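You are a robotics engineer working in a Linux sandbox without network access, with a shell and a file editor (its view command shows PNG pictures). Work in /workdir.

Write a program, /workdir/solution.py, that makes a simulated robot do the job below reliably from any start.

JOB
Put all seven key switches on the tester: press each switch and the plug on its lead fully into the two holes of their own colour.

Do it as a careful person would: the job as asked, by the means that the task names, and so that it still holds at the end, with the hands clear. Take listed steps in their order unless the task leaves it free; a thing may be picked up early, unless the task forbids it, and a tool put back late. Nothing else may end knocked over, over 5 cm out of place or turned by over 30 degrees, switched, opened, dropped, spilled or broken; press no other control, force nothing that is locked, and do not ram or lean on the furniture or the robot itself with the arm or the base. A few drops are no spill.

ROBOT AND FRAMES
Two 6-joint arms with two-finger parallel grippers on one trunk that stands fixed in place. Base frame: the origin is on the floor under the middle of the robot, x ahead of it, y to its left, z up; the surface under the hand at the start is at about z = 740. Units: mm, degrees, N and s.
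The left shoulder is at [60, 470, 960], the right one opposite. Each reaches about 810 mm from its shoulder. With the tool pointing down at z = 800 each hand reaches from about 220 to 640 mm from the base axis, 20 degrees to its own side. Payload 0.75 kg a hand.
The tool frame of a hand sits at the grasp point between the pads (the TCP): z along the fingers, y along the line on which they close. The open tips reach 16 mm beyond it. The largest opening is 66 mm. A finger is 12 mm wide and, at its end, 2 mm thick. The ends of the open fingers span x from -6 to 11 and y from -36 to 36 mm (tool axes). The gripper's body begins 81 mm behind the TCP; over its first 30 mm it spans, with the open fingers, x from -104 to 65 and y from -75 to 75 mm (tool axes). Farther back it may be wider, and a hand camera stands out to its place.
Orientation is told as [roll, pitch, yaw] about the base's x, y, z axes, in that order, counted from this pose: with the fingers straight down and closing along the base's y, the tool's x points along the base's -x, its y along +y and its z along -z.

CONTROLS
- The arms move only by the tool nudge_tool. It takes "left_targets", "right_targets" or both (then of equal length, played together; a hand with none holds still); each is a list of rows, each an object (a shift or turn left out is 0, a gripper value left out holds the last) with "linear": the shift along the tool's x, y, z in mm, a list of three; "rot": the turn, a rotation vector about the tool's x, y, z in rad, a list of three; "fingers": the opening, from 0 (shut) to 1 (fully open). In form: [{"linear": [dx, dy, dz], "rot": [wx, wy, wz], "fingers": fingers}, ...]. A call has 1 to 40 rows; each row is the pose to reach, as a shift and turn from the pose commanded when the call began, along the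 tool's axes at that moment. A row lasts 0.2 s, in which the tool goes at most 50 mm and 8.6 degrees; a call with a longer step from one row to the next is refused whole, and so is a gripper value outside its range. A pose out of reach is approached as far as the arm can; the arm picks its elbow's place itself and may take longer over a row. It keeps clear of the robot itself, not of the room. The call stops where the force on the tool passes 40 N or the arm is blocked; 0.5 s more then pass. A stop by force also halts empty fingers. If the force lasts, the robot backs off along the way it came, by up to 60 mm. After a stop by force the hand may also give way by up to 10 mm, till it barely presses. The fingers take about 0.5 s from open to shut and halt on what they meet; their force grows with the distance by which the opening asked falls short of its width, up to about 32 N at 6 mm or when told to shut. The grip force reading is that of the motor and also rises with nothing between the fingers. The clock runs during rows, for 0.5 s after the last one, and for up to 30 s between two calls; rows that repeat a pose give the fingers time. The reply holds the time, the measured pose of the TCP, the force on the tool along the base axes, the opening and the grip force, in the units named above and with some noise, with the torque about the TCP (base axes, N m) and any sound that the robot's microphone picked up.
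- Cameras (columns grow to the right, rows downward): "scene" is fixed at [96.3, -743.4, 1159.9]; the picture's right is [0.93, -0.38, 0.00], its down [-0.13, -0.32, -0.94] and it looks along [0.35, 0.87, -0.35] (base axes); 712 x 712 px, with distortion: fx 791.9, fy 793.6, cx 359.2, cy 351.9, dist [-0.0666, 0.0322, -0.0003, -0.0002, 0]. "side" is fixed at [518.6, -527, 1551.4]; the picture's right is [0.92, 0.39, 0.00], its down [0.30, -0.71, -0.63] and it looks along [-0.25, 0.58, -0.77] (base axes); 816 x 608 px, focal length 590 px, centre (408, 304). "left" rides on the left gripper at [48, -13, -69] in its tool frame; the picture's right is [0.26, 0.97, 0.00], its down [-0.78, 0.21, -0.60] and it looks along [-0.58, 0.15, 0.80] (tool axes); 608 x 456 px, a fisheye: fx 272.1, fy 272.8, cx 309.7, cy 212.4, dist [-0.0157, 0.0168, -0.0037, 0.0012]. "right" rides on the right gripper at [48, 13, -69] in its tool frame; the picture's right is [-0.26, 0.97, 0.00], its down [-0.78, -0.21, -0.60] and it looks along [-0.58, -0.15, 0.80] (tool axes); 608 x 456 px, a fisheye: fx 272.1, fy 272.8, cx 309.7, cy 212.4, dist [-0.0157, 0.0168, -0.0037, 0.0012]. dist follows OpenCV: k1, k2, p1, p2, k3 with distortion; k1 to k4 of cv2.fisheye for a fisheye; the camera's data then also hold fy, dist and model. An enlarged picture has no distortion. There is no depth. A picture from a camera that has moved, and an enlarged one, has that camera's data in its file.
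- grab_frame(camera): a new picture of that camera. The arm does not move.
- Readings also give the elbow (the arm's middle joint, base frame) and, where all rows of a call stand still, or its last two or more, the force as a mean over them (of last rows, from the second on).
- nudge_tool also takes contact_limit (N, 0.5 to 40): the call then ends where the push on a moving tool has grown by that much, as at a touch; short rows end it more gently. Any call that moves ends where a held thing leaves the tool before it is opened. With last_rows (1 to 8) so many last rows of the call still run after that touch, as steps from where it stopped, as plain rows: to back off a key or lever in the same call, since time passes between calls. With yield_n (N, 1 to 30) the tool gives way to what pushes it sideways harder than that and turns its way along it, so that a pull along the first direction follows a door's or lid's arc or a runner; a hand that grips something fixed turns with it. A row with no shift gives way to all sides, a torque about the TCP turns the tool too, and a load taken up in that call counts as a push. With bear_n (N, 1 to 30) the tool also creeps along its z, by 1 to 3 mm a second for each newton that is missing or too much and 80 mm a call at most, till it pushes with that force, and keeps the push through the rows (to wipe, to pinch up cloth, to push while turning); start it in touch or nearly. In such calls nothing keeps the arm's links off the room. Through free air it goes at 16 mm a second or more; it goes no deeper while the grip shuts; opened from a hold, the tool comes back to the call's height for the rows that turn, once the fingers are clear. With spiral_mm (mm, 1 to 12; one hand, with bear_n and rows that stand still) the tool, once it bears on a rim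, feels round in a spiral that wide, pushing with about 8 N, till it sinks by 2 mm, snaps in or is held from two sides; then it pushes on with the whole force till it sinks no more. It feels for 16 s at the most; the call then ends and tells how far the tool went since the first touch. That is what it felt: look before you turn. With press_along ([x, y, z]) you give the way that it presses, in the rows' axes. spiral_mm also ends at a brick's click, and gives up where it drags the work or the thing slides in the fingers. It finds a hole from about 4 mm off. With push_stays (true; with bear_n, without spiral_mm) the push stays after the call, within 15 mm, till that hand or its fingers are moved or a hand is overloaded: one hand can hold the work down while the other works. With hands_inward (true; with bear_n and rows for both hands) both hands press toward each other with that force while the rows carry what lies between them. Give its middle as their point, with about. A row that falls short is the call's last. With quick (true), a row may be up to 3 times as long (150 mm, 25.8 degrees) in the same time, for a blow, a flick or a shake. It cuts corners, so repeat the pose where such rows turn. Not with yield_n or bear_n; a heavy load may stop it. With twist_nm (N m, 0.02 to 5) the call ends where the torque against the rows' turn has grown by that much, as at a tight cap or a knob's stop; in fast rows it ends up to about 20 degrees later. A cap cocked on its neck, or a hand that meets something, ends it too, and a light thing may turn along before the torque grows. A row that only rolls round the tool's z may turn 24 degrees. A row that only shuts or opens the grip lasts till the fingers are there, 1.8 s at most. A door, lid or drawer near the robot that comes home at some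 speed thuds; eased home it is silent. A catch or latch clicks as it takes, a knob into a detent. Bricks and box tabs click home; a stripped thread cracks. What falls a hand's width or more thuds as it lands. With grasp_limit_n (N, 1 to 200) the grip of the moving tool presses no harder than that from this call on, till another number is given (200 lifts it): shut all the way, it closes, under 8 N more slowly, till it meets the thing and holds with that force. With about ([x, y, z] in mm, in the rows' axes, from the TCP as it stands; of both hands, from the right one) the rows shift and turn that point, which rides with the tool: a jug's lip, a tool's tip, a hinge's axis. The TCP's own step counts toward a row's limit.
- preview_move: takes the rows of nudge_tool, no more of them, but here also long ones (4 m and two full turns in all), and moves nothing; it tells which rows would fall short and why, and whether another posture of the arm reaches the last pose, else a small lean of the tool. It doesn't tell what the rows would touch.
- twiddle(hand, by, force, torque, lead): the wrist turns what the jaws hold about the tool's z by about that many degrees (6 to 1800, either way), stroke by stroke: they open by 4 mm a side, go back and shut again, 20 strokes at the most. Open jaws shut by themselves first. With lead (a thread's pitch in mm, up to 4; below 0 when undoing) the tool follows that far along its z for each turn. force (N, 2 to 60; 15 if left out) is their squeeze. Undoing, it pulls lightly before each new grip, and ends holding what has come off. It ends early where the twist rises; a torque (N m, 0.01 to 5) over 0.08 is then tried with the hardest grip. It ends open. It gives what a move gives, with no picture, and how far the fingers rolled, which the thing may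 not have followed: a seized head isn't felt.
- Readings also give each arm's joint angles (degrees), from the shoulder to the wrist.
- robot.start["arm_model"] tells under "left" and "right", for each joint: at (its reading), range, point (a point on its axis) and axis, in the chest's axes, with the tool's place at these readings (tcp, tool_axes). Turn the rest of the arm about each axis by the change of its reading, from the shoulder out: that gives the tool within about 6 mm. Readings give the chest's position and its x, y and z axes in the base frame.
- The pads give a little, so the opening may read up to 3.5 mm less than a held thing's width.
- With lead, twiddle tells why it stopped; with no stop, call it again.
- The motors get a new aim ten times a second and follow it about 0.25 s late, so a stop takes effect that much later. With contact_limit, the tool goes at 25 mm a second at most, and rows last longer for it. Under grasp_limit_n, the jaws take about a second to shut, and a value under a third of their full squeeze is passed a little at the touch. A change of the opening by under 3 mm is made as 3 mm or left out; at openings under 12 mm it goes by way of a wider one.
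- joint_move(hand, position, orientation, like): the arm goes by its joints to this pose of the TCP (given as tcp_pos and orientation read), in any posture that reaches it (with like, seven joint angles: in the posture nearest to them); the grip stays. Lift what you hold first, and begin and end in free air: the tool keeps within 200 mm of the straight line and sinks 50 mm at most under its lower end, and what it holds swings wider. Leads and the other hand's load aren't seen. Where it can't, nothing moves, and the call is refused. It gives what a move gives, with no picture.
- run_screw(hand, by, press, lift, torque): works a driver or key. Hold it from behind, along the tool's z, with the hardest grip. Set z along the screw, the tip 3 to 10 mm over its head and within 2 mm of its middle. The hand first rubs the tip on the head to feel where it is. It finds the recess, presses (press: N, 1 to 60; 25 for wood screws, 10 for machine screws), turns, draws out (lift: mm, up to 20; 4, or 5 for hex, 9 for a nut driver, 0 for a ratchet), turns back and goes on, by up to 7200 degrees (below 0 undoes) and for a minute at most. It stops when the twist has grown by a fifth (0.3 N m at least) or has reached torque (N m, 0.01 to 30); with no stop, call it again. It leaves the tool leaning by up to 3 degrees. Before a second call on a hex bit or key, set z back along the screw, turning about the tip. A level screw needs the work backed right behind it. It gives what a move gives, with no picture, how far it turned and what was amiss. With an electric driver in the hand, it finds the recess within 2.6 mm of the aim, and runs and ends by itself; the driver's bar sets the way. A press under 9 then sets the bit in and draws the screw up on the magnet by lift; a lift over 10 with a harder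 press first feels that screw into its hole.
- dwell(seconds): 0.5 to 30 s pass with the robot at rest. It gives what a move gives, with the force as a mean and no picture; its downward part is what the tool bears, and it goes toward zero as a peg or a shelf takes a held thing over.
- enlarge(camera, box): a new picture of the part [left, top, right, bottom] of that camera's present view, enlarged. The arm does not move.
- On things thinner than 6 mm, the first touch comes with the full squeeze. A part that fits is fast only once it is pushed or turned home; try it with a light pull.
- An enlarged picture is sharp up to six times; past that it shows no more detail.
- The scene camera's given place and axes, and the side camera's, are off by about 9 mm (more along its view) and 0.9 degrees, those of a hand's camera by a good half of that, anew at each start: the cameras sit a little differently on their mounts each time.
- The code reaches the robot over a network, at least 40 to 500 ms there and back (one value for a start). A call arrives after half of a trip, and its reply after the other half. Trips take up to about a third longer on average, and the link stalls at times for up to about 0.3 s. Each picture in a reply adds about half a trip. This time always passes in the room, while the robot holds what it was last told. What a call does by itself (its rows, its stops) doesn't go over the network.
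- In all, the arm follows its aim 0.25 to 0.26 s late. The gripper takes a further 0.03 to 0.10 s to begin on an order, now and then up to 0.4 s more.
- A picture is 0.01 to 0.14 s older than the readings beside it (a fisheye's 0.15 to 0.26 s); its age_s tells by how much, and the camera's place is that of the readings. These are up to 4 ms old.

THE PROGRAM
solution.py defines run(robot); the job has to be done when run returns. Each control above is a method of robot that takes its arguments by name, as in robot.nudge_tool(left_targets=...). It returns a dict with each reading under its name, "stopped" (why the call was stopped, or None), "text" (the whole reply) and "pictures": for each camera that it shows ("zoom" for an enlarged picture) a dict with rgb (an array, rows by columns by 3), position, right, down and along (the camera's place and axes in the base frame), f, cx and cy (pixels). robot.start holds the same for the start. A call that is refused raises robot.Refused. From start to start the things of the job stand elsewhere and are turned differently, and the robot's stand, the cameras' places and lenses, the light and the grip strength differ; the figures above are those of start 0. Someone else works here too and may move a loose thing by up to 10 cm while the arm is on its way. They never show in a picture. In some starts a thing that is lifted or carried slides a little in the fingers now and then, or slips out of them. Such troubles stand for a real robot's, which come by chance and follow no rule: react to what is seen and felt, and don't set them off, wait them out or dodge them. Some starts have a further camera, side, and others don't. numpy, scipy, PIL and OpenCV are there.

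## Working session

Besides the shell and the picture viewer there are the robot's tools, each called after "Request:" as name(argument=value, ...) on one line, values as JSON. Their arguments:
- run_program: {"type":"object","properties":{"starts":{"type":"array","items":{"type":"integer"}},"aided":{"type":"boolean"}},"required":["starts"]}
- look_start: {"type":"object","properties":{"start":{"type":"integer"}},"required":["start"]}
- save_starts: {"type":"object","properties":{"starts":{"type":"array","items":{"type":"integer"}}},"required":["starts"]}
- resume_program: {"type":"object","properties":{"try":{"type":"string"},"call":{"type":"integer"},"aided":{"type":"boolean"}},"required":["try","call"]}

Start 0 reads:
time_s: 0.0
left_tcp_pos: [352.1, 226.6, 1059.0]
left_orientation: [0.5, 0.4, -0.1]
left_ft_force: [-0.7, -0.6, -0.6]
left_moment: [-0.06, 0.0, 0.01]
left_opening: 66.0
left_gripper_force: 0.1
left_joint angles: [39.8, 4.4, 0.0, 84.8, -0.1, 91.5, 39.7]
left_elbow: [123.1, 416.9, 1255.0]
right_tcp_pos: [341.4, -94.9, 1024.5]
right_orientation: [-0.6, 0.4, 0.1]
right_ft_force: [-0.2, -0.2, 0.8]
right_moment: [0.04, 0.0, -0.01]
right_opening: 66.0
right_gripper_force: 0.0
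right_joint angles: [53.2, 22.9, 0.0, 65.0, 0.0, 92.8, 53.0]
right_elbow: [163.1, -332.9, 1213.0]
chest position: [0.1, 0.0, 960.0]
chest axes: [[1.0, 0.0, 0.0], [0.0, 1.0, 0.0], [0.0, 0.0, 1.0]]
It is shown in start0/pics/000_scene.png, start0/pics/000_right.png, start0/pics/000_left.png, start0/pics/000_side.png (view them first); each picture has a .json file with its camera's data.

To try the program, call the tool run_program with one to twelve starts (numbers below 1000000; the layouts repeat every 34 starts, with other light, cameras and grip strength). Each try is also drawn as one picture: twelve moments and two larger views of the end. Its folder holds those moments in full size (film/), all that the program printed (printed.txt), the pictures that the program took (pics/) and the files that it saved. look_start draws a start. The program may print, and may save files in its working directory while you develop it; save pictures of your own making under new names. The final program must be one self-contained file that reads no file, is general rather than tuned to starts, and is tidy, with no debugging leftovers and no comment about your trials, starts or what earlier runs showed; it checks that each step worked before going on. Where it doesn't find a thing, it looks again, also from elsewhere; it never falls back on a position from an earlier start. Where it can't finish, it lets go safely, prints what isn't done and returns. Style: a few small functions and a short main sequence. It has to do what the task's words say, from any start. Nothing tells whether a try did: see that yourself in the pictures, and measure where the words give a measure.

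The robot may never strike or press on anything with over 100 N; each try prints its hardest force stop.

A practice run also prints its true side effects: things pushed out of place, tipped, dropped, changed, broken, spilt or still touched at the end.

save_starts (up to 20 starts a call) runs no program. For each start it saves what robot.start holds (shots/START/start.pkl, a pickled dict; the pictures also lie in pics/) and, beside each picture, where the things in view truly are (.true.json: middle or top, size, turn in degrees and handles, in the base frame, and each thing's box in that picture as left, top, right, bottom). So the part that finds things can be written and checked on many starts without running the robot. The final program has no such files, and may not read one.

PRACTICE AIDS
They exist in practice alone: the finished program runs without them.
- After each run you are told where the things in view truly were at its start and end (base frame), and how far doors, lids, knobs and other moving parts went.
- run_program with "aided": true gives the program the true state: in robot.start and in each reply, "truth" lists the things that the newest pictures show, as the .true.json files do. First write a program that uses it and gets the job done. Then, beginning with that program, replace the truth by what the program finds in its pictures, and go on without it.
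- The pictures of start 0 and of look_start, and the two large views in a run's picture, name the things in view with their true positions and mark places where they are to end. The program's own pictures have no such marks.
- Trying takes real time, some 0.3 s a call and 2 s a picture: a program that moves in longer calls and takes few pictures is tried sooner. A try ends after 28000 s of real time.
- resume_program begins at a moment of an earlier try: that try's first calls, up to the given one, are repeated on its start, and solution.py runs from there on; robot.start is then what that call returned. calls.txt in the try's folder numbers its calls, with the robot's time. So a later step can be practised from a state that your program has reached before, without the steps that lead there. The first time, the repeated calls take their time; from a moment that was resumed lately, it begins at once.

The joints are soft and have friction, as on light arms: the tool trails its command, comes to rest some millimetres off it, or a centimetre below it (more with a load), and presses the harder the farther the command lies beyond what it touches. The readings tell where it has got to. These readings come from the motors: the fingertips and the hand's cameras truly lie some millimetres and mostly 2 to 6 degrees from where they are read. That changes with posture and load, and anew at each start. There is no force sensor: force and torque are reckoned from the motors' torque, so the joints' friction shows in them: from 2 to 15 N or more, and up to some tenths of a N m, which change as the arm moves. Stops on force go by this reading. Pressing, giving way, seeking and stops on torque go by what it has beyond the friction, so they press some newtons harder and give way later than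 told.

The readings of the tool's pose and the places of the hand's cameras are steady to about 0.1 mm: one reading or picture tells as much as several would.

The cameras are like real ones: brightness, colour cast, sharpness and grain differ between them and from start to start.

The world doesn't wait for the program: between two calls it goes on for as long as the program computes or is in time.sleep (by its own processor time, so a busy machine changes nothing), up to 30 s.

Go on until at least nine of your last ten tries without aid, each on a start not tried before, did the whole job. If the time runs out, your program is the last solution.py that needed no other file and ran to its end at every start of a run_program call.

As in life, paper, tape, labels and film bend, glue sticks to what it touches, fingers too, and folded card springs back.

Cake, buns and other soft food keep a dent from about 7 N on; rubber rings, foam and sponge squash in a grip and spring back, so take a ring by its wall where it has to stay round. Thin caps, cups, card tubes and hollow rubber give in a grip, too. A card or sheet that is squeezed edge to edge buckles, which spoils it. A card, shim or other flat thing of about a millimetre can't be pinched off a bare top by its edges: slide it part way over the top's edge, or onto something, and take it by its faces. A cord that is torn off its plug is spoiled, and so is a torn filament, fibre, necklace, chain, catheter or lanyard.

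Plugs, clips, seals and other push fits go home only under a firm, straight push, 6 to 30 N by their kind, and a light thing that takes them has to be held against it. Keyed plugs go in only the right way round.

```bash
cd /workdir; ls -laR . | head -50; cat start0/pics/*.json; nproc; free -g; python3 -c "import cv2, scipy, numpy; print(cv2.__version__, scipy.__version__, numpy.__version__)"; pip list 2>/dev/null
```

```text
.:
total 16
drwxr-xr-x  4 agent agent 4096 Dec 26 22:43 .
drwxr-xr-x 22 root  root  4096 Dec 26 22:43 ..
drwxr-xr-x  2 agent agent 4096 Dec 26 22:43 pics
drwxr-xr-x  3 agent agent 4096 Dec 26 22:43 start0

./pics:
total 8
drwxr-xr-x 2 agent agent 4096 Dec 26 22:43 .
drwxr-xr-x 4 agent agent 4096 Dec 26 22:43 ..

./start0:
total 12
drwxr-xr-x 3 agent agent 4096 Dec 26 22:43 .
drwxr-xr-x 4 agent agent 4096 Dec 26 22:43 ..
drwxr-xr-x 2 agent agent 4096 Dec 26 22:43 pics

./start0/pics:
total 2148
drwxr-xr-x 2 agent agent   4096 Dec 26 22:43 .
drwxr-xr-x 3 agent agent   4096 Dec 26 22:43 ..
-rw-r--r-- 1 agent agent    273 Jan  1  1970 000_left.json
-rw-r--r-- 1 agent agent 321144 Jan  1  1970 000_left.png
-rw-r--r-- 1 agent agent    273 Jan  1  1970 000_right.json
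-rw-r--r-- 1 agent agent 356785 Jan  1  1970 000_right.png
-rw-r--r-- 1 agent agent    276 Jan  1  1970 000_scene.json
-rw-r--r-- 1 agent agent 732667 Jan  1  1970 000_scene.png
-rw-r--r-- 1 agent agent    195 Jan  1  1970 000_side.json
-rw-r--r-- 1 agent agent 754461 Jan  1  1970 000_side.png
{"position": [304.9, 212.7, 1129.3], "right": [-0.2558, 0.9667, 0.0098], "down": [0.7795, 0.2003, 0.5935], "along": [0.5718, 0.1594, -0.8048], "f": 272.1, "cx": 309.7, "cy": 212.4, "fy": 272.8, "dist": [-0.0157, 0.0168, -0.0037, 0.0012], "model": "fisheye", "age_s": 0.166}{"position": [294.3, -82.0, 1094.1], "right": [0.2538, 0.9672, -0.0116], "down": [0.7795, -0.1975, 0.5943], "along": [0.5726, -0.16, -0.8041], "f": 272.1, "cx": 309.7, "cy": 212.4, "fy": 272.8, "dist": [-0.0157, 0.0168, -0.0037, 0.0012], "model": "fisheye", "age_s": 0.206}{"position": [96.3, -743.4, 1159.9], "right": [0.9267, -0.3759, 0.0], "down": [-0.1302, -0.3211, -0.9381], "along": [0.3526, 0.8693, -0.3465], "f": 791.9, "cx": 359.2, "cy": 351.9, "fy": 793.6, "dist": [-0.0666, 0.0322, -0.0003, -0.0002, 0], "model": "radial", "age_s": 0.125}{"position": [518.6, -527.0, 1551.4], "right": [0.9199, 0.3923, 0.0], "down": [0.3032, -0.711, -0.6345], "along": [-0.2489, 0.5836, -0.7729], "f": 589.6, "cx": 408.0, "cy": 304.0, "age_s": 0.107}2
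               total        used        free      shared  buff/cache   available
Mem:               3           0           3           0           0           3
Swap:              0           0           0
4.12.0 1.16.1 2.3.5
```

View /workdir/start0/pics/000_scene.png

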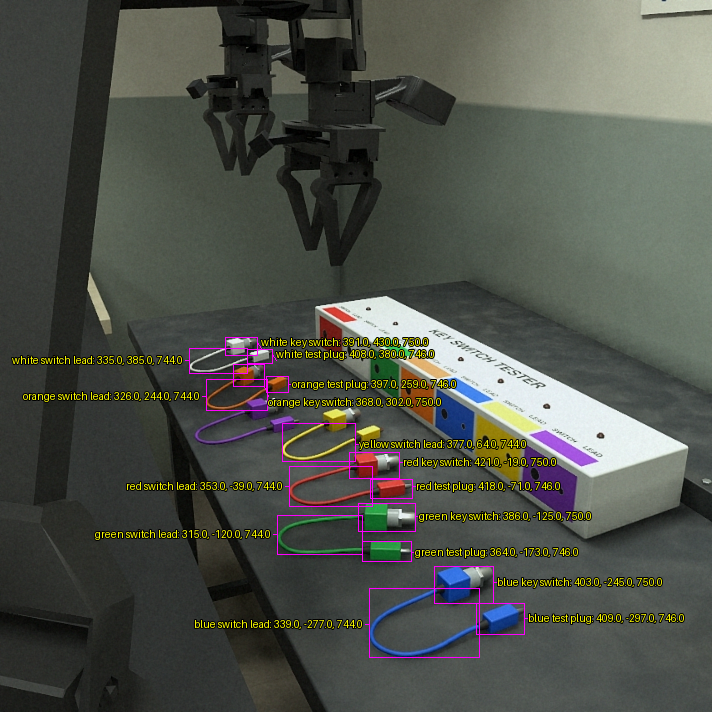

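View /workdir/start0/pics/000_right.png

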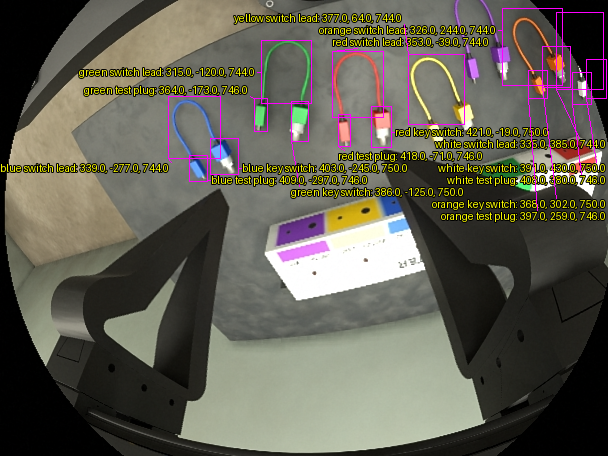

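View /workdir/start0/pics/000_left.png

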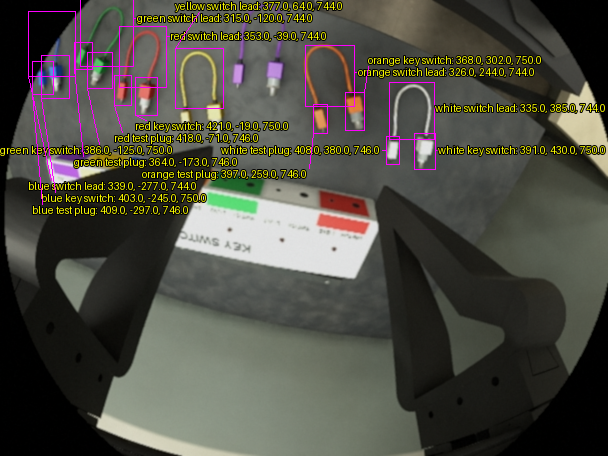

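View /workdir/start0/pics/000_side.png

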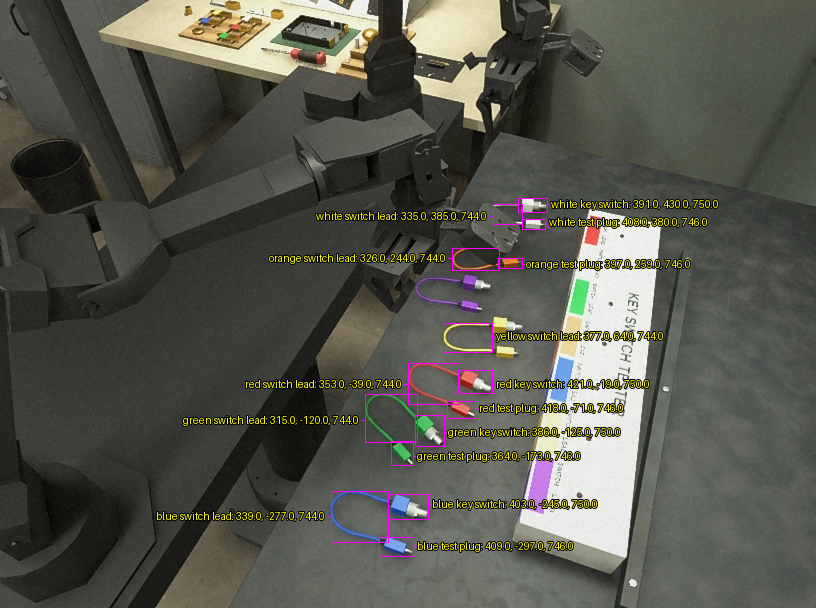

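Request:
save_starts(starts=[0,1,2,3,4,5,6,7,8,9,10,11,12,13,14,15,16,17,18,19])

```text
shots/0: start.pkl, pics/000_scene.true.json, pics/000_right.true.json, pics/000_left.true.json, pics/000_side.true.json
shots/1: start.pkl, pics/000_scene.true.json, pics/000_right.true.json, pics/000_left.true.json, pics/000_side.true.json
shots/2: start.pkl, pics/000_scene.true.json, pics/000_right.true.json, pics/000_left.true.json, pics/000_side.true.json
shots/3: start.pkl, pics/000_scene.true.json, pics/000_right.true.json, pics/000_left.true.json, pics/000_side.true.json
shots/4: start.pkl, pics/000_scene.true.json, pics/000_right.true.json, pics/000_left.true.json, pics/000_side.true.json
shots/5: start.pkl, pics/000_scene.true.json, pics/000_right.true.json, pics/000_left.true.json, pics/000_side.true.json
shots/6: start.pkl, pics/000_scene.true.json, pics/000_right.true.json, pics/000_left.true.json, pics/000_side.true.json
shots/7: start.pkl, pics/000_scene.true.json, pics/000_right.true.json, pics/000_left.true.json, pics/000_side.true.json
shots/8: start.pkl, pics/000_scene.true.json, pics/000_right.true.json, pics/000_left.true.json, pics/000_side.true.json
shots/9: start.pkl, pics/000_scene.true.json, pics/000_right.true.json, pics/000_left.true.json, pics/000_side.true.json
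shots/10: start.pkl, pics/000_scene.true.json, pics/000_right.true.json, pics/000_left.true.json, pics/000_side.true.json
shots/11: start.pkl, pics/000_scene.true.json, pics/000_right.true.json, pics/000_left.true.json, pics/000_side.true.json
shots/12: start.pkl, pics/000_scene.true.json, pics/000_right.true.json, pics/000_left.true.json, pics/000_side.true.json
shots/13: start.pkl, pics/000_scene.true.json, pics/000_right.true.json, pics/000_left.true.json, pics/000_side.true.json
shots/14: start.pkl, pics/000_scene.true.json, pics/000_right.true.json, pics/000_left.true.json, pics/000_side.true.json
shots/15: start.pkl, pics/000_scene.true.json, pics/000_right.true.json, pics/000_left.true.json, pics/000_side.true.json
shots/16: start.pkl, pics/000_scene.true.json, pics/000_right.true.json, pics/000_left.true.json, pics/000_side.true.json
shots/17: start.pkl, pics/000_scene.true.json, pics/000_right.true.json, pics/000_left.true.json, pics/000_side.true.json
shots/18: start.pkl, pics/000_scene.true.json, pics/000_right.true.json, pics/000_left.true.json, pics/000_side.true.json
shots/19: start.pkl, pics/000_scene.true.json, pics/000_right.true.json, pics/000_left.true.json, pics/000_side.true.json
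```

Request:
look_start(start=1)

```text
time_s: 0.0
left_tcp_pos: [346.0, 75.5, 1012.8]
left_orientation: [0.8, 0.5, 0.1]
left_ft_force: [0.3, 0.4, -0.5]
left_moment: [0.0, 0.0, 0.01]
left_opening: 66.1
left_gripper_force: 0.1
left_joint angles: [54.1, 27.4, 0.0, 60.1, 0.0, 93.5, 54.1]
left_elbow: [172.1, 316.1, 1199.0]
right_tcp_pos: [333.6, -252.4, 1031.5]
right_orientation: [-0.3, 0.4, 0.1]
right_ft_force: [-0.1, 0.0, 0.0]
right_moment: [-0.02, 0.04, -0.02]
right_opening: 66.1
right_gripper_force: 0.0
right_joint angles: [38.5, -1.3, 0.0, 97.1, 0.0, 84.8, 38.4]
right_elbow: [101.1, -437.2, 1261.0]
chest position: [-0.1, 0.1, 959.8]
chest axes: [[1.0, 0.0, 0.0], [0.0, 1.0, 0.0], [0.0, 0.0, 1.0]]
pictures: runs/002_start1/pics/000_scene.png, runs/002_start1/pics/000_right.png, runs/002_start1/pics/000_left.png, runs/002_start1/pics/000_side.png
```

Request:
save_starts(starts=[20,21,22,23,24,25,26,27,28,29,30,31,32,33])

```text
shots/20: start.pkl, pics/000_scene.true.json, pics/000_right.true.json, pics/000_left.true.json, pics/000_side.true.json
shots/21: start.pkl, pics/000_scene.true.json, pics/000_right.true.json, pics/000_left.true.json, pics/000_side.true.json
shots/22: start.pkl, pics/000_scene.true.json, pics/000_right.true.json, pics/000_left.true.json, pics/000_side.true.json
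shots/23: start.pkl, pics/000_scene.true.json, pics/000_right.true.json, pics/000_left.true.json, pics/000_side.true.json
shots/24: start.pkl, pics/000_scene.true.json, pics/000_right.true.json, pics/000_left.true.json, pics/000_side.true.json
shots/25: start.pkl, pics/000_scene.true.json, pics/000_right.true.json, pics/000_left.true.json, pics/000_side.true.json
shots/26: start.pkl, pics/000_scene.true.json, pics/000_right.true.json, pics/000_left.true.json, pics/000_side.true.json
shots/27: start.pkl, pics/000_scene.true.json, pics/000_right.true.json, pics/000_left.true.json, pics/000_side.true.json
shots/28: start.pkl, pics/000_scene.true.json, pics/000_right.true.json, pics/000_left.true.json, pics/000_side.true.json
shots/29: start.pkl, pics/000_scene.true.json, pics/000_right.true.json, pics/000_left.true.json, pics/000_side.true.json
shots/30: start.pkl, pics/000_scene.true.json, pics/000_right.true.json, pics/000_left.true.json, pics/000_side.true.json
shots/31: start.pkl, pics/000_scene.true.json, pics/000_right.true.json, pics/000_left.true.json, pics/000_side.true.json
shots/32: start.pkl, pics/000_scene.true.json, pics/000_right.true.json, pics/000_left.true.json, pics/000_side.true.json
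shots/33: start.pkl, pics/000_scene.true.json, pics/000_right.true.json, pics/000_left.true.json, pics/000_side.true.json
```

```bash
cd /workdir; ls shots/0 shots/0/pics; cat shots/0/pics/000_side.true.json; echo; python3 -c "
import pickle
s=pickle.load(open('shots/0/start.pkl','rb'))
for k,v in s.items():
    if k=='pictures':
        for c,p in v.items(): print(c,{a:(b if a!='rgb' else b.shape) for a,b in p.items()})
    else: print(k,repr(v))
"
```

```text
shots/0:
pics
start.pkl

shots/0/pics:
000_left.json
000_left.png
000_left.true.json
000_right.json
000_right.png
000_right.true.json
000_scene.json
000_scene.png
000_scene.true.json
000_side.json
000_side.png
000_side.true.json
{"time_s": 0.0, "things": [{"name": "red switch lead", "centre": [353.0, -39.0, 744.0], "corners": [[327.0, -55.0, 742.0], [397.0, -69.0, 746.0], [395.0, -16.0, 750.0], [327.0, -16.0, 742.0]], "top_z": 750.0, "box": [408, 363, 459, 404]}, {"name": "red key switch", "centre": [421.0, -19.0, 750.0], "size": [20.0, 20.0, 56.0], "yaw": -96.0, "tilt": 90, "foot_top_z": [740.0, 760.0], "box": [458, 370, 492, 393]}, {"name": "red test plug", "centre": [418.0, -71.0, 746.0], "size": [13.0, 13.0, 46.0], "yaw": -96.0, "tilt": 90, "foot_top_z": [740.0, 753.0], "box": [447, 401, 475, 418]}, {"name": "white switch lead", "centre": [335.0, 385.0, 744.0], "corners": [[302.0, 392.0, 742.0], [316.0, 359.0, 742.0], [388.0, 374.0, 746.0], [366.0, 422.0, 750.0]], "top_z": 750.0, "box": [493, 204, 522, 224]}, {"name": "white key switch", "centre": [391.0, 430.0, 750.0], "size": [20.0, 20.0, 56.0], "yaw": -74.0, "tilt": 90, "foot_top_z": [740.0, 760.0], "box": [518, 198, 547, 212]}, {"name": "white test plug", "centre": [408.0, 380.0, 746.0], "size": [13.0, 13.0, 46.0], "yaw": -74.0, "tilt": 90, "foot_top_z":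 [740.0, 753.0], "box": [522, 219, 545, 229]}, {"name": "green switch lead", "centre": [315.0, -120.0, 744.0], "corners": [[283.0, -126.0, 742.0], [345.0, -163.0, 746.0], [363.0, -114.0, 750.0], [296.0, -92.0, 742.0]], "top_z": 750.0, "box": [365, 394, 417, 442]}, {"name": "green key switch", "centre": [386.0, -125.0, 750.0], "size": [20.0, 20.0, 56.0], "yaw": -117.0, "tilt": 90, "foot_top_z": [740.0, 760.0], "box": [415, 415, 444, 446]}, {"name": "green test plug", "centre": [364.0, -173.0, 746.0], "size": [13.0, 13.0, 46.0], "yaw": -117.0, "tilt": 90, "foot_top_z": [740.0, 753.0], "box": [391, 441, 413, 465]}, {"name": "orange switch lead", "centre": [326.0, 244.0, 744.0], "corners": [[294.0, 246.0, 742.0], [310.0, 215.0, 742.0], [379.0, 248.0, 746.0], [346.0, 288.0, 750.0]], "top_z": 750.0, "box": [452, 248, 499, 270]}, {"name": "orange key switch", "centre": [368.0, 302.0, 750.0], "size": [20.0, 20.0, 56.0], "yaw": -58.0, "tilt": 90, "foot_top_z": [740.0, 760.0]}, {"name": "orange test plug", "centre": [397.0, 259.0, 746.0], "size": [13.0, 13.0, 46.0], "yaw": -58.0, "tilt": 90, "foot_top_z": [740.0, 753.0], "box": [498, 258, 522, 268]}, {"name": "blue switch lead", "centre": [339.0, -277.0, 744.0], "corners": [[311.0, -259.0, 742.0], [316.0, -296.0, 742.0], [388.0, -298.0, 746.0], [377.0, -247.0, 750.0]], "top_z": 750.0, "box": [331, 491, 388, 542]}, {"name": "blue key switch", "centre": [403.0, -245.0, 750.0], "size": [20.0, 20.0, 56.0], "yaw": -86.0, "tilt": 90, "foot_top_z": [740.0, 760.0], "box": [388, 494, 428, 519]}, {"name": "blue test plug", "centre": [409.0, -297.0, 746.0], "size": [13.0, 13.0, 46.0], "yaw": -86.0, "tilt": 90, "foot_top_z": [740.0, 753.0], "box": [379, 537, 413, 556]}, {"name": "yellow switch lead", "centre": [377.0, 64.0, 744.0], "corners":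 [[346.0, 75.0, 742.0], [354.0, 40.0, 742.0], [429.0, 53.0, 746.0], [408.0, 101.0, 750.0]], "top_z": 750.0, "box": [443, 323, 492, 352]}]}
stopped None
text 'time_s: 0.0\nleft_tcp_pos: [352.1, 226.6, 1059.0]\nleft_orientation: [0.5, 0.4, -0.1]\nleft_ft_force: [-0.7, -0.6, -0.6]\nleft_moment: [-0.06, 0.0, 0.01]\nleft_opening: 66.0\nleft_gripper_force: 0.1\nleft_joint angles: [39.8, 4.4, 0.0, 84.8, -0.1, 91.5, 39.7]\nleft_elbow: [123.1, 416.9, 1255.0]\nright_tcp_pos: [341.4, -94.9, 1024.5]\nright_orientation: [-0.6, 0.4, 0.1]\nright_ft_force: [-0.2, -0.2, 0.8]\nright_moment: [0.04, 0.0, -0.01]\nright_opening: 66.0\nright_gripper_force: 0.0\nright_joint angles: [53.2, 22.9, 0.0, 65.0, 0.0, 92.8, 53.0]\nright_elbow: [163.1, -332.9, 1213.0]\nchest position: [0.1, 0.0, 960.0]\nchest axes: [[1.0, 0.0, 0.0], [0.0, 1.0, 0.0], [0.0, 0.0, 1.0]]'
time_s 0.0
left_tcp_pos [352.1, 226.6, 1059.0]
left_orientation [0.5, 0.4, -0.1]
left_ft_force [-0.7, -0.6, -0.6]
left_moment [-0.06, 0.0, 0.01]
left_opening 66.0
left_gripper_force 0.1
left_joint angles [39.8, 4.4, 0.0, 84.8, -0.1, 91.5, 39.7]
left_elbow [123.1, 416.9, 1255.0]
right_tcp_pos [341.4, -94.9, 1024.5]
right_orientation [-0.6, 0.4, 0.1]
right_ft_force [-0.2, -0.2, 0.8]
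right_moment [0.04, 0.0, -0.01]
right_opening 66.0
right_gripper_force 0.0
right_joint angles [53.2, 22.9, 0.0, 65.0, 0.0, 92.8, 53.0]
right_elbow [163.1, -332.9, 1213.0]
chest position [0.1, 0.0, 960.0]
chest axes [[1.0, 0.0, 0.0], [0.0, 1.0, 0.0], [0.0, 0.0, 1.0]]
scene {'position': array([  96.3, -743.4, 1159.9]), 'right': array([ 0.9267, -0.3759,  0.    ]), 'down': array([-0.1302, -0.3211, -0.9381]), 'along': array([ 0.3526,  0.8693, -0.3465]), 'f': 791.9, 'cx': 359.2, 'cy': 351.9, 'fy': 793.6, 'dist': array([-0.0666,  0.0322, -0.0003, -0.0002,  0.    ]), 'model': 'radial', 'age_s': 0.125, 'rgb': (712, 712, 3)}
right {'position': array([ 294.3,  -82. , 1094.1]), 'right': array([ 0.2538,  0.9672, -0.0116]), 'down': array([ 0.7795, -0.1975,  0.5943]), 'along': array([ 0.5726, -0.16  , -0.8041]), 'f': 272.1, 'cx': 309.7, 'cy': 212.4, 'fy': 272.8, 'dist': array([-0.0157,  0.0168, -0.0037,  0.0012]), 'model': 'fisheye', 'age_s': 0.206, 'rgb': (456, 608, 3)}
left {'position': array([ 304.9,  212.7, 1129.3]), 'right': array([-0.2558,  0.9667,  0.0098]), 'down': array([0.7795, 0.2003, 0.5935]), 'along': array([ 0.5718,  0.1594, -0.8048]), 'f': 272.1, 'cx': 309.7, 'cy': 212.4, 'fy': 272.8, 'dist': array([-0.0157,  0.0168, -0.0037,  0.0012]), 'model': 'fisheye', 'age_s': 0.166, 'rgb': (456, 608, 3)}
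side {'position': array([ 518.6, -527. , 1551.4]), 'right': array([0.9199, 0.3923, 0.    ]), 'down': array([ 0.3032, -0.711 , -0.6345]), 'along': array([-0.2489,  0.5836, -0.7729]), 'f': 589.6, 'cx': 408.0, 'cy': 304.0, 'age_s': 0.107, 'rgb': (608, 816, 3)}
arm_model {'left': {'at': [39.84, 4.4, 0.0, 84.79, -0.1, 91.49, 39.72], 'range': [[-175.0, 175.0], [-104.0, 70.0], [0.0, 0.0], [2.0, 178.0], [-175.0, 175.0], [-105.0, 126.0], [-175.0, 175.0]], 'point': [[60.0, 470.0, -48.0], [60.0, 470.0, 0.0], [60.0, 470.0, 0.0], [123.2, 417.2, 294.6], [276.8, 289.1, 297.4], [353.6, 225.0, 298.8], [352.7, 226.0, 194.1]], 'axis': [[0.0, 0.0, -1.0], [0.6407, 0.7678, 0.0], [0.0, 0.0, 0.0], [0.6407, 0.7678, 0.0], [-0.7677, 0.6406, -0.0143], [0.6407, 0.7678, 0.0017], [0.008, -0.0088, 0.9999]], 'slides': [False, False, False, False, False, False, False], 'tcp': [352.0, 226.8, 99.1], 'tool_axes': [[-1.0, 0.0014, 0.0072], [0.0014, 1.0, 0.0088], [-0.0072, 0.0088, -0.9999]]}, 'right': {'at': [53.16, 22.87, 0.0, 65.01, -0.02, 92.84, 53.04], 'range': [[-175.0, 175.0], [-104.0, 70.0], [0.0, 0.0], [2.0, 178.0], [-175.0, 175.0], [-105.0, 126.0], [-175.0, 175.0]], 'point': [[60.0, -470.0, -48.1], [60.0, -470.0, 0.0], [60.0, -470.0, 0.0], [162.8, -332.8, 253.3], [282.6, -172.8, 260.7], [342.6, -92.9, 264.4], [341.8, -93.9, 159.6]], 'axis': [[0.0, 0.0, 1.0], [-0.8003, 0.5996, 0.0], [0.0, 0.0, 0.0], [-0.8003, 0.5996, 0.0], [0.5992, 0.7998, 0.0369], [-0.8003, 0.5996, -0.0004], [-0.0073, -0.0103, -0.9999]], 'slides': [False, False, False, False, False, False, False], 'tcp': [341.2, -94.9, 64.6], 'tool_axes': [[-1.0, -0.0012, 0.0065], [-0.0012, 0.9999, -0.0103], [-0.0065, -0.0103, -0.9999]]}}
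```

```bash
cd /workdir; mkdir -p tmp; python3 -c "
import json,glob,pickle
import numpy as np
for s in range(34):
    th={}
    cams=[]
    for f in glob.glob(f'shots/{s}/pics/*.true.json'):
        cams.append(f.split('_')[-1][:-10])
        for t in json.load(open(f))['things']:
            th[t['name']]=t
    st=pickle.load(open(f'shots/{s}/start.pkl','rb'))
    print(s,sorted(cams),st['pictures']['scene']['position'],st['left_tcp_pos'],st['right_tcp_pos'],st['chest position'])
    for n,t in sorted(th.items(),key=lambda a:a[1]['centre'][1]):
        if 'lead' in n: continue
        if s<3 or ('switch' not in n and 'plug' not in n) or 'tester' in n: print('   ',n,{k:v for k,v in t.items() if k not in('name','box')})
"
```

```text
0 ['left', 'right', 'scene', 'side'] [  96.3 -743.4 1159.9] [352.1, 226.6, 1059.0] [341.4, -94.9, 1024.5] [0.1, 0.0, 960.0]
    blue test plug {'centre': [409.0, -297.0, 746.0], 'size': [13.0, 13.0, 46.0], 'yaw': -86.0, 'tilt': 90, 'foot_top_z': [740.0, 753.0]}
    blue key switch {'centre': [403.0, -245.0, 750.0], 'size': [20.0, 20.0, 56.0], 'yaw': -86.0, 'tilt': 90, 'foot_top_z': [740.0, 760.0]}
    green test plug {'centre': [364.0, -173.0, 746.0], 'size': [13.0, 13.0, 46.0], 'yaw': -117.0, 'tilt': 90, 'foot_top_z': [740.0, 753.0]}
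    green key switch {'centre': [386.0, -125.0, 750.0], 'size': [20.0, 20.0, 56.0], 'yaw': -117.0, 'tilt': 90, 'foot_top_z': [740.0, 760.0]}
    red test plug {'centre': [418.0, -71.0, 746.0], 'size': [13.0, 13.0, 46.0], 'yaw': -96.0, 'tilt': 90, 'foot_top_z': [740.0, 753.0]}
    red key switch {'centre': [421.0, -19.0, 750.0], 'size': [20.0, 20.0, 56.0], 'yaw': -96.0, 'tilt': 90, 'foot_top_z': [740.0, 760.0]}
    orange test plug {'centre': [397.0, 259.0, 746.0], 'size': [13.0, 13.0, 46.0], 'yaw': -58.0, 'tilt': 90, 'foot_top_z': [740.0, 753.0]}
    orange key switch {'centre': [368.0, 302.0, 750.0], 'size': [20.0, 20.0, 56.0], 'yaw': -58.0, 'tilt': 90, 'foot_top_z': [740.0, 760.0]}
    white test plug {'centre': [408.0, 380.0, 746.0], 'size': [13.0, 13.0, 46.0], 'yaw': -74.0, 'tilt': 90, 'foot_top_z': [740.0, 753.0]}
    white key switch {'centre': [391.0, 430.0, 750.0], 'size': [20.0, 20.0, 56.0], 'yaw': -74.0, 'tilt': 90, 'foot_top_z': [740.0, 760.0]}
1 ['left', 'right', 'scene', 'side'] [ 588.4 -575.6 1549. ] [346.0, 75.5, 1012.8] [333.6, -252.4, 1031.5] [-0.1, 0.1, 959.8]
    blue test plug {'centre': [416.0, -374.0, 746.0], 'size': [13.0, 13.0, 46.0], 'yaw': -81.0, 'tilt': 90, 'foot_top_z': [740.0, 753.0]}
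    blue key switch {'centre': [406.0, -323.0, 750.0], 'size': [20.0, 20.0, 56.0], 'yaw': -81.0, 'tilt': 90, 'foot_top_z': [740.0, 760.0]}
    green test plug {'centre': [357.0, -267.0, 746.0], 'size': [13.0, 13.0, 46.0], 'yaw': -107.0, 'tilt': 90, 'foot_top_z': [740.0, 753.0]}
    green key switch {'centre': [370.0, -217.0, 750.0], 'size': [20.0, 20.0, 56.0], 'yaw': -107.0, 'tilt': 90, 'foot_top_z': [740.0, 760.0]}
    red test plug {'centre': [424.0, -167.0, 746.0], 'size': [13.0, 13.0, 46.0], 'yaw': -96.0, 'tilt': 90, 'foot_top_z': [740.0, 753.0]}
    red key switch {'centre': [427.0, -115.0, 750.0], 'size': [20.0, 20.0, 56.0], 'yaw': -96.0, 'tilt': 90, 'foot_top_z': [740.0, 760.0]}
    orange test plug {'centre': [373.0, 163.0, 746.0], 'size': [13.0, 13.0, 46.0], 'yaw': -76.0, 'tilt': 90, 'foot_top_z': [740.0, 753.0]}
    orange key switch {'centre': [359.0, 213.0, 750.0], 'size': [20.0, 20.0, 56.0], 'yaw': -76.0, 'tilt': 90, 'foot_top_z': [740.0, 760.0]}
    white test plug {'centre': [378.0, 298.0, 746.0], 'size': [13.0, 13.0, 46.0], 'yaw': -81.0, 'tilt': 90, 'foot_top_z': [740.0, 753.0]}
    white key switch {'centre': [368.0, 349.0, 750.0], 'size': [20.0, 20.0, 56.0], 'yaw': -81.0, 'tilt': 90, 'foot_top_z': [740.0, 760.0]}
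2 ['left', 'right', 'scene', 'side'] [ 507.  -640.7 1609.8] [334.4, 117.1, 1043.9] [313.8, -165.2, 1096.2] [-0.1, 0.1, 960.1]
    blue test plug {'centre': [407.0, -455.0, 746.0], 'size': [13.0, 13.0, 46.0], 'yaw': -124.0, 'tilt': 90, 'foot_top_z': [740.0, 753.0]}
    blue key switch {'centre': [434.0, -410.0, 750.0], 'size': [20.0, 20.0, 56.0], 'yaw': -124.0, 'tilt': 90, 'foot_top_z': [740.0, 760.0]}
    green test plug {'centre': [312.0, -269.0, 746.0], 'size': [13.0, 13.0, 46.0], 'yaw': -118.0, 'tilt': 90, 'foot_top_z': [740.0, 753.0]}
    green key switch {'centre': [336.0, -222.0, 750.0], 'size': [20.0, 20.0, 56.0], 'yaw': -118.0, 'tilt': 90, 'foot_top_z': [740.0, 760.0]}
    red test plug {'centre': [300.0, -165.0, 746.0], 'size': [13.0, 13.0, 46.0], 'yaw': -86.0, 'tilt': 90, 'foot_top_z': [740.0, 753.0]}
    red key switch {'centre': [295.0, -114.0, 750.0], 'size': [20.0, 20.0, 56.0], 'yaw': -86.0, 'tilt': 90, 'foot_top_z': [740.0, 760.0]}
    orange test plug {'centre': [331.0, 157.0, 746.0], 'size': [13.0, 13.0, 46.0], 'yaw': -119.0, 'tilt': 90, 'foot_top_z': [740.0, 753.0]}
    orange key switch {'centre': [355.0, 203.0, 750.0], 'size': [20.0, 20.0, 56.0], 'yaw': -119.0, 'tilt': 90, 'foot_top_z': [740.0, 760.0]}
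    white test plug {'centre': [440.0, 340.0, 746.0], 'size': [13.0, 13.0, 46.0], 'yaw': -52.0, 'tilt': 90, 'foot_top_z': [740.0, 753.0]}
    white key switch {'centre': [406.0, 380.0, 750.0], 'size': [20.0, 20.0, 56.0], 'yaw': -52.0, 'tilt': 90, 'foot_top_z': [740.0, 760.0]}
3 ['left', 'right', 'scene', 'side'] [ 110.5 -740.  1065.1] [338.3, 246.0, 1104.1] [347.9, -64.3, 1023.3] [0.1, 0.0, 959.9]
4 ['left', 'right', 'scene', 'side'] [-219.   664.9 1449.9] [345.1, 80.0, 1016.1] [410.2, -295.1, 1032.2] [-0.0, 0.1, 960.0]
5 ['left', 'right', 'scene', 'side'] [ 127.1  842.  1207.5] [311.3, 169.5, 1049.2] [344.2, -81.6, 980.8] [0.1, 0.1, 960.0]
6 ['left', 'right', 'scene', 'side'] [ 148.9  851.8 1098.3] [319.5, 151.3, 1027.6] [331.9, -123.2, 1051.0] [0.1, -0.0, 960.0]
7 ['left', 'right', 'scene', 'side'] [ 121.1 -778.6 1389.8] [353.9, 11.4, 979.3] [390.7, -318.0, 1096.6] [0.0, 0.1, 960.1]
8 ['left', 'right', 'scene', 'side'] [ 605.6 -615.5 1602.5] [341.0, 95.4, 1041.7] [327.2, -134.5, 1014.1] [0.0, 0.1, 959.9]
9 ['left', 'right', 'scene', 'side'] [ 429.3 -630.4 1499. ] [370.7, 194.2, 1026.6] [268.4, -110.1, 1068.5] [-0.1, 0.1, 959.9]
10 ['left', 'right', 'scene', 'side'] [  41.9 -921.7 1105.6] [286.8, 45.8, 1059.9] [312.9, -277.7, 1067.3] [-0.0, 0.0, 960.0]
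11 ['left', 'right', 'scene', 'side'] [  79.9  894.1 1178.4] [358.0, 216.5, 1036.3] [344.2, -80.2, 981.2] [-0.2, -0.0, 960.0]
12 ['left', 'right', 'scene', 'side'] [ 140.9 -831.6 1288.4] [285.0, 52.8, 1068.0] [343.0, -239.6, 1066.2] [-0.1, -0.0, 959.9]
13 ['left', 'right', 'scene', 'side'] [  116.4 -1079.8  1671.6] [275.3, 93.1, 1064.2] [306.1, -179.0, 1078.1] [0.0, 0.1, 959.9]
14 ['left', 'right', 'scene', 'side'] [ 331.9 -799.4 1373.1] [344.3, 81.8, 1010.6] [351.5, -227.4, 1022.5] [-0.1, 0.0, 960.1]
15 ['left', 'right', 'scene', 'side'] [-189.5 -577.4 1624.3] [332.9, 119.7, 1004.9] [405.5, -293.3, 1015.6] [-0.1, -0.2, 960.0]
16 ['left', 'right', 'scene', 'side'] [  44.8 -712.  1268.6] [335.2, 115.1, 982.1] [366.2, -201.7, 1038.2] [-0.0, -0.0, 960.3]
17 ['left', 'right', 'scene', 'side'] [ 213.7  862.9 1081.1] [345.8, 76.8, 981.2] [335.2, -250.2, 1102.8] [0.0, 0.1, 960.1]
18 ['left', 'right', 'scene', 'side'] [ 586.1 -613.  1400.5] [320.4, 150.3, 1035.9] [334.6, -115.4, 1029.3] [0.2, 0.0, 960.0]
19 ['left', 'right', 'scene', 'side'] [  87.6 -941.9 1123.4] [339.1, 101.2, 981.1] [390.7, -303.4, 1018.8] [-0.1, -0.1, 960.1]
20 ['left', 'right', 'scene', 'side'] [  96.6 -751.5 1134.8] [365.5, 203.4, 1041.1] [341.9, -89.3, 1016.7] [0.0, 0.0, 960.1]
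21 ['left', 'right', 'scene', 'side'] [ 308.7 -994.  1731.1] [335.9, 112.3, 1040.0] [312.8, -166.5, 1097.4] [0.0, -0.2, 959.9]
22 ['left', 'right', 'scene', 'side'] [ 307.5  677.1 1485.3] [271.5, 102.9, 1084.1] [339.7, -244.6, 1066.5] [0.1, -0.1, 959.9]
23 ['left', 'right', 'scene', 'side'] [ 409.2 -619.1 1600.2] [312.4, 166.6, 1089.3] [271.7, -101.1, 1068.2] [-0.2, -0.1, 960.0]
24 ['left', 'right', 'scene', 'side'] [-230.4 -448.6 1486.2] [260.8, 127.6, 1095.0] [365.6, -203.3, 1019.6] [0.1, -0.1, 959.9]
25 ['left', 'right', 'scene', 'side'] [ 114.   726.3 1158.5] [337.5, 107.9, 1014.1] [400.2, -228.1, 1009.4] [0.1, 0.1, 959.8]
26 ['left', 'right', 'scene', 'side'] [ 545.7 -582.  1558.7] [370.7, 194.1, 1030.5] [311.6, -168.4, 1072.1] [0.1, -0.0, 960.0]
27 ['left', 'right', 'scene', 'side'] [ 542.8  612.9 1522.7] [348.1, 66.4, 980.4] [347.0, -234.1, 1080.6] [-0.0, 0.0, 960.0]
28 ['left', 'right', 'scene', 'side'] [  68.9 -710.2 1241.6] [371.0, 348.1, 1033.7] [348.6, -61.9, 1036.3] [-0.1, 0.1, 960.1]
29 ['left', 'right', 'scene', 'side'] [    4.3 -1448.7  1802.3] [274.3, 94.0, 1067.3] [312.5, -165.9, 1073.1] [-0.1, 0.0, 959.9]
30 ['left', 'right', 'scene', 'side'] [  34.5 -854.1 1242. ] [332.9, 122.1, 1036.8] [372.6, -189.4, 1008.4] [0.0, -0.1, 960.0]
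31 ['left', 'right', 'scene', 'side'] [ -63.7 1054.  1568.1] [325.4, 140.7, 1041.4] [326.5, -137.1, 1062.1] [0.1, 0.1, 960.0]
32 ['left', 'right', 'scene', 'side'] [  69.8 -881.3 1090.7] [345.2, 78.4, 980.5] [436.6, -312.1, 1031.6] [-0.2, -0.0, 960.1]
33 ['left', 'right', 'scene', 'side'] [  55.3 1175.  1544.7] [304.8, 180.8, 1083.4] [346.4, -70.2, 979.9] [-0.1, -0.1, 959.9]
```

View /workdir/runs/002_start1/pics/000_scene.png

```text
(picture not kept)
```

```bash
cd /workdir; python3 -c "
import pickle,cv2
import numpy as np
for g in range(3):
    ims=[]
    for s in range(g*12,min(34,g*12+12)):
        st=pickle.load(open(f'shots/{s}/start.pkl','rb'))
        im=cv2.resize(st['pictures']['scene']['rgb'],(480,480),interpolation=cv2.INTER_AREA)[:,:,::-1].copy()
        cv2.putText(im,str(s),(5,25),0,0.9,(0,255,255),2)
        ims.append(im)
    while len(ims)<12: ims.append(np.zeros_like(ims[0]))
    cv2.imwrite(f'tmp/m{g}.png',np.vstack([np.hstack(ims[i*4:i*4+4]) for i in range(3)]))
"
```

```text
(no output)
```

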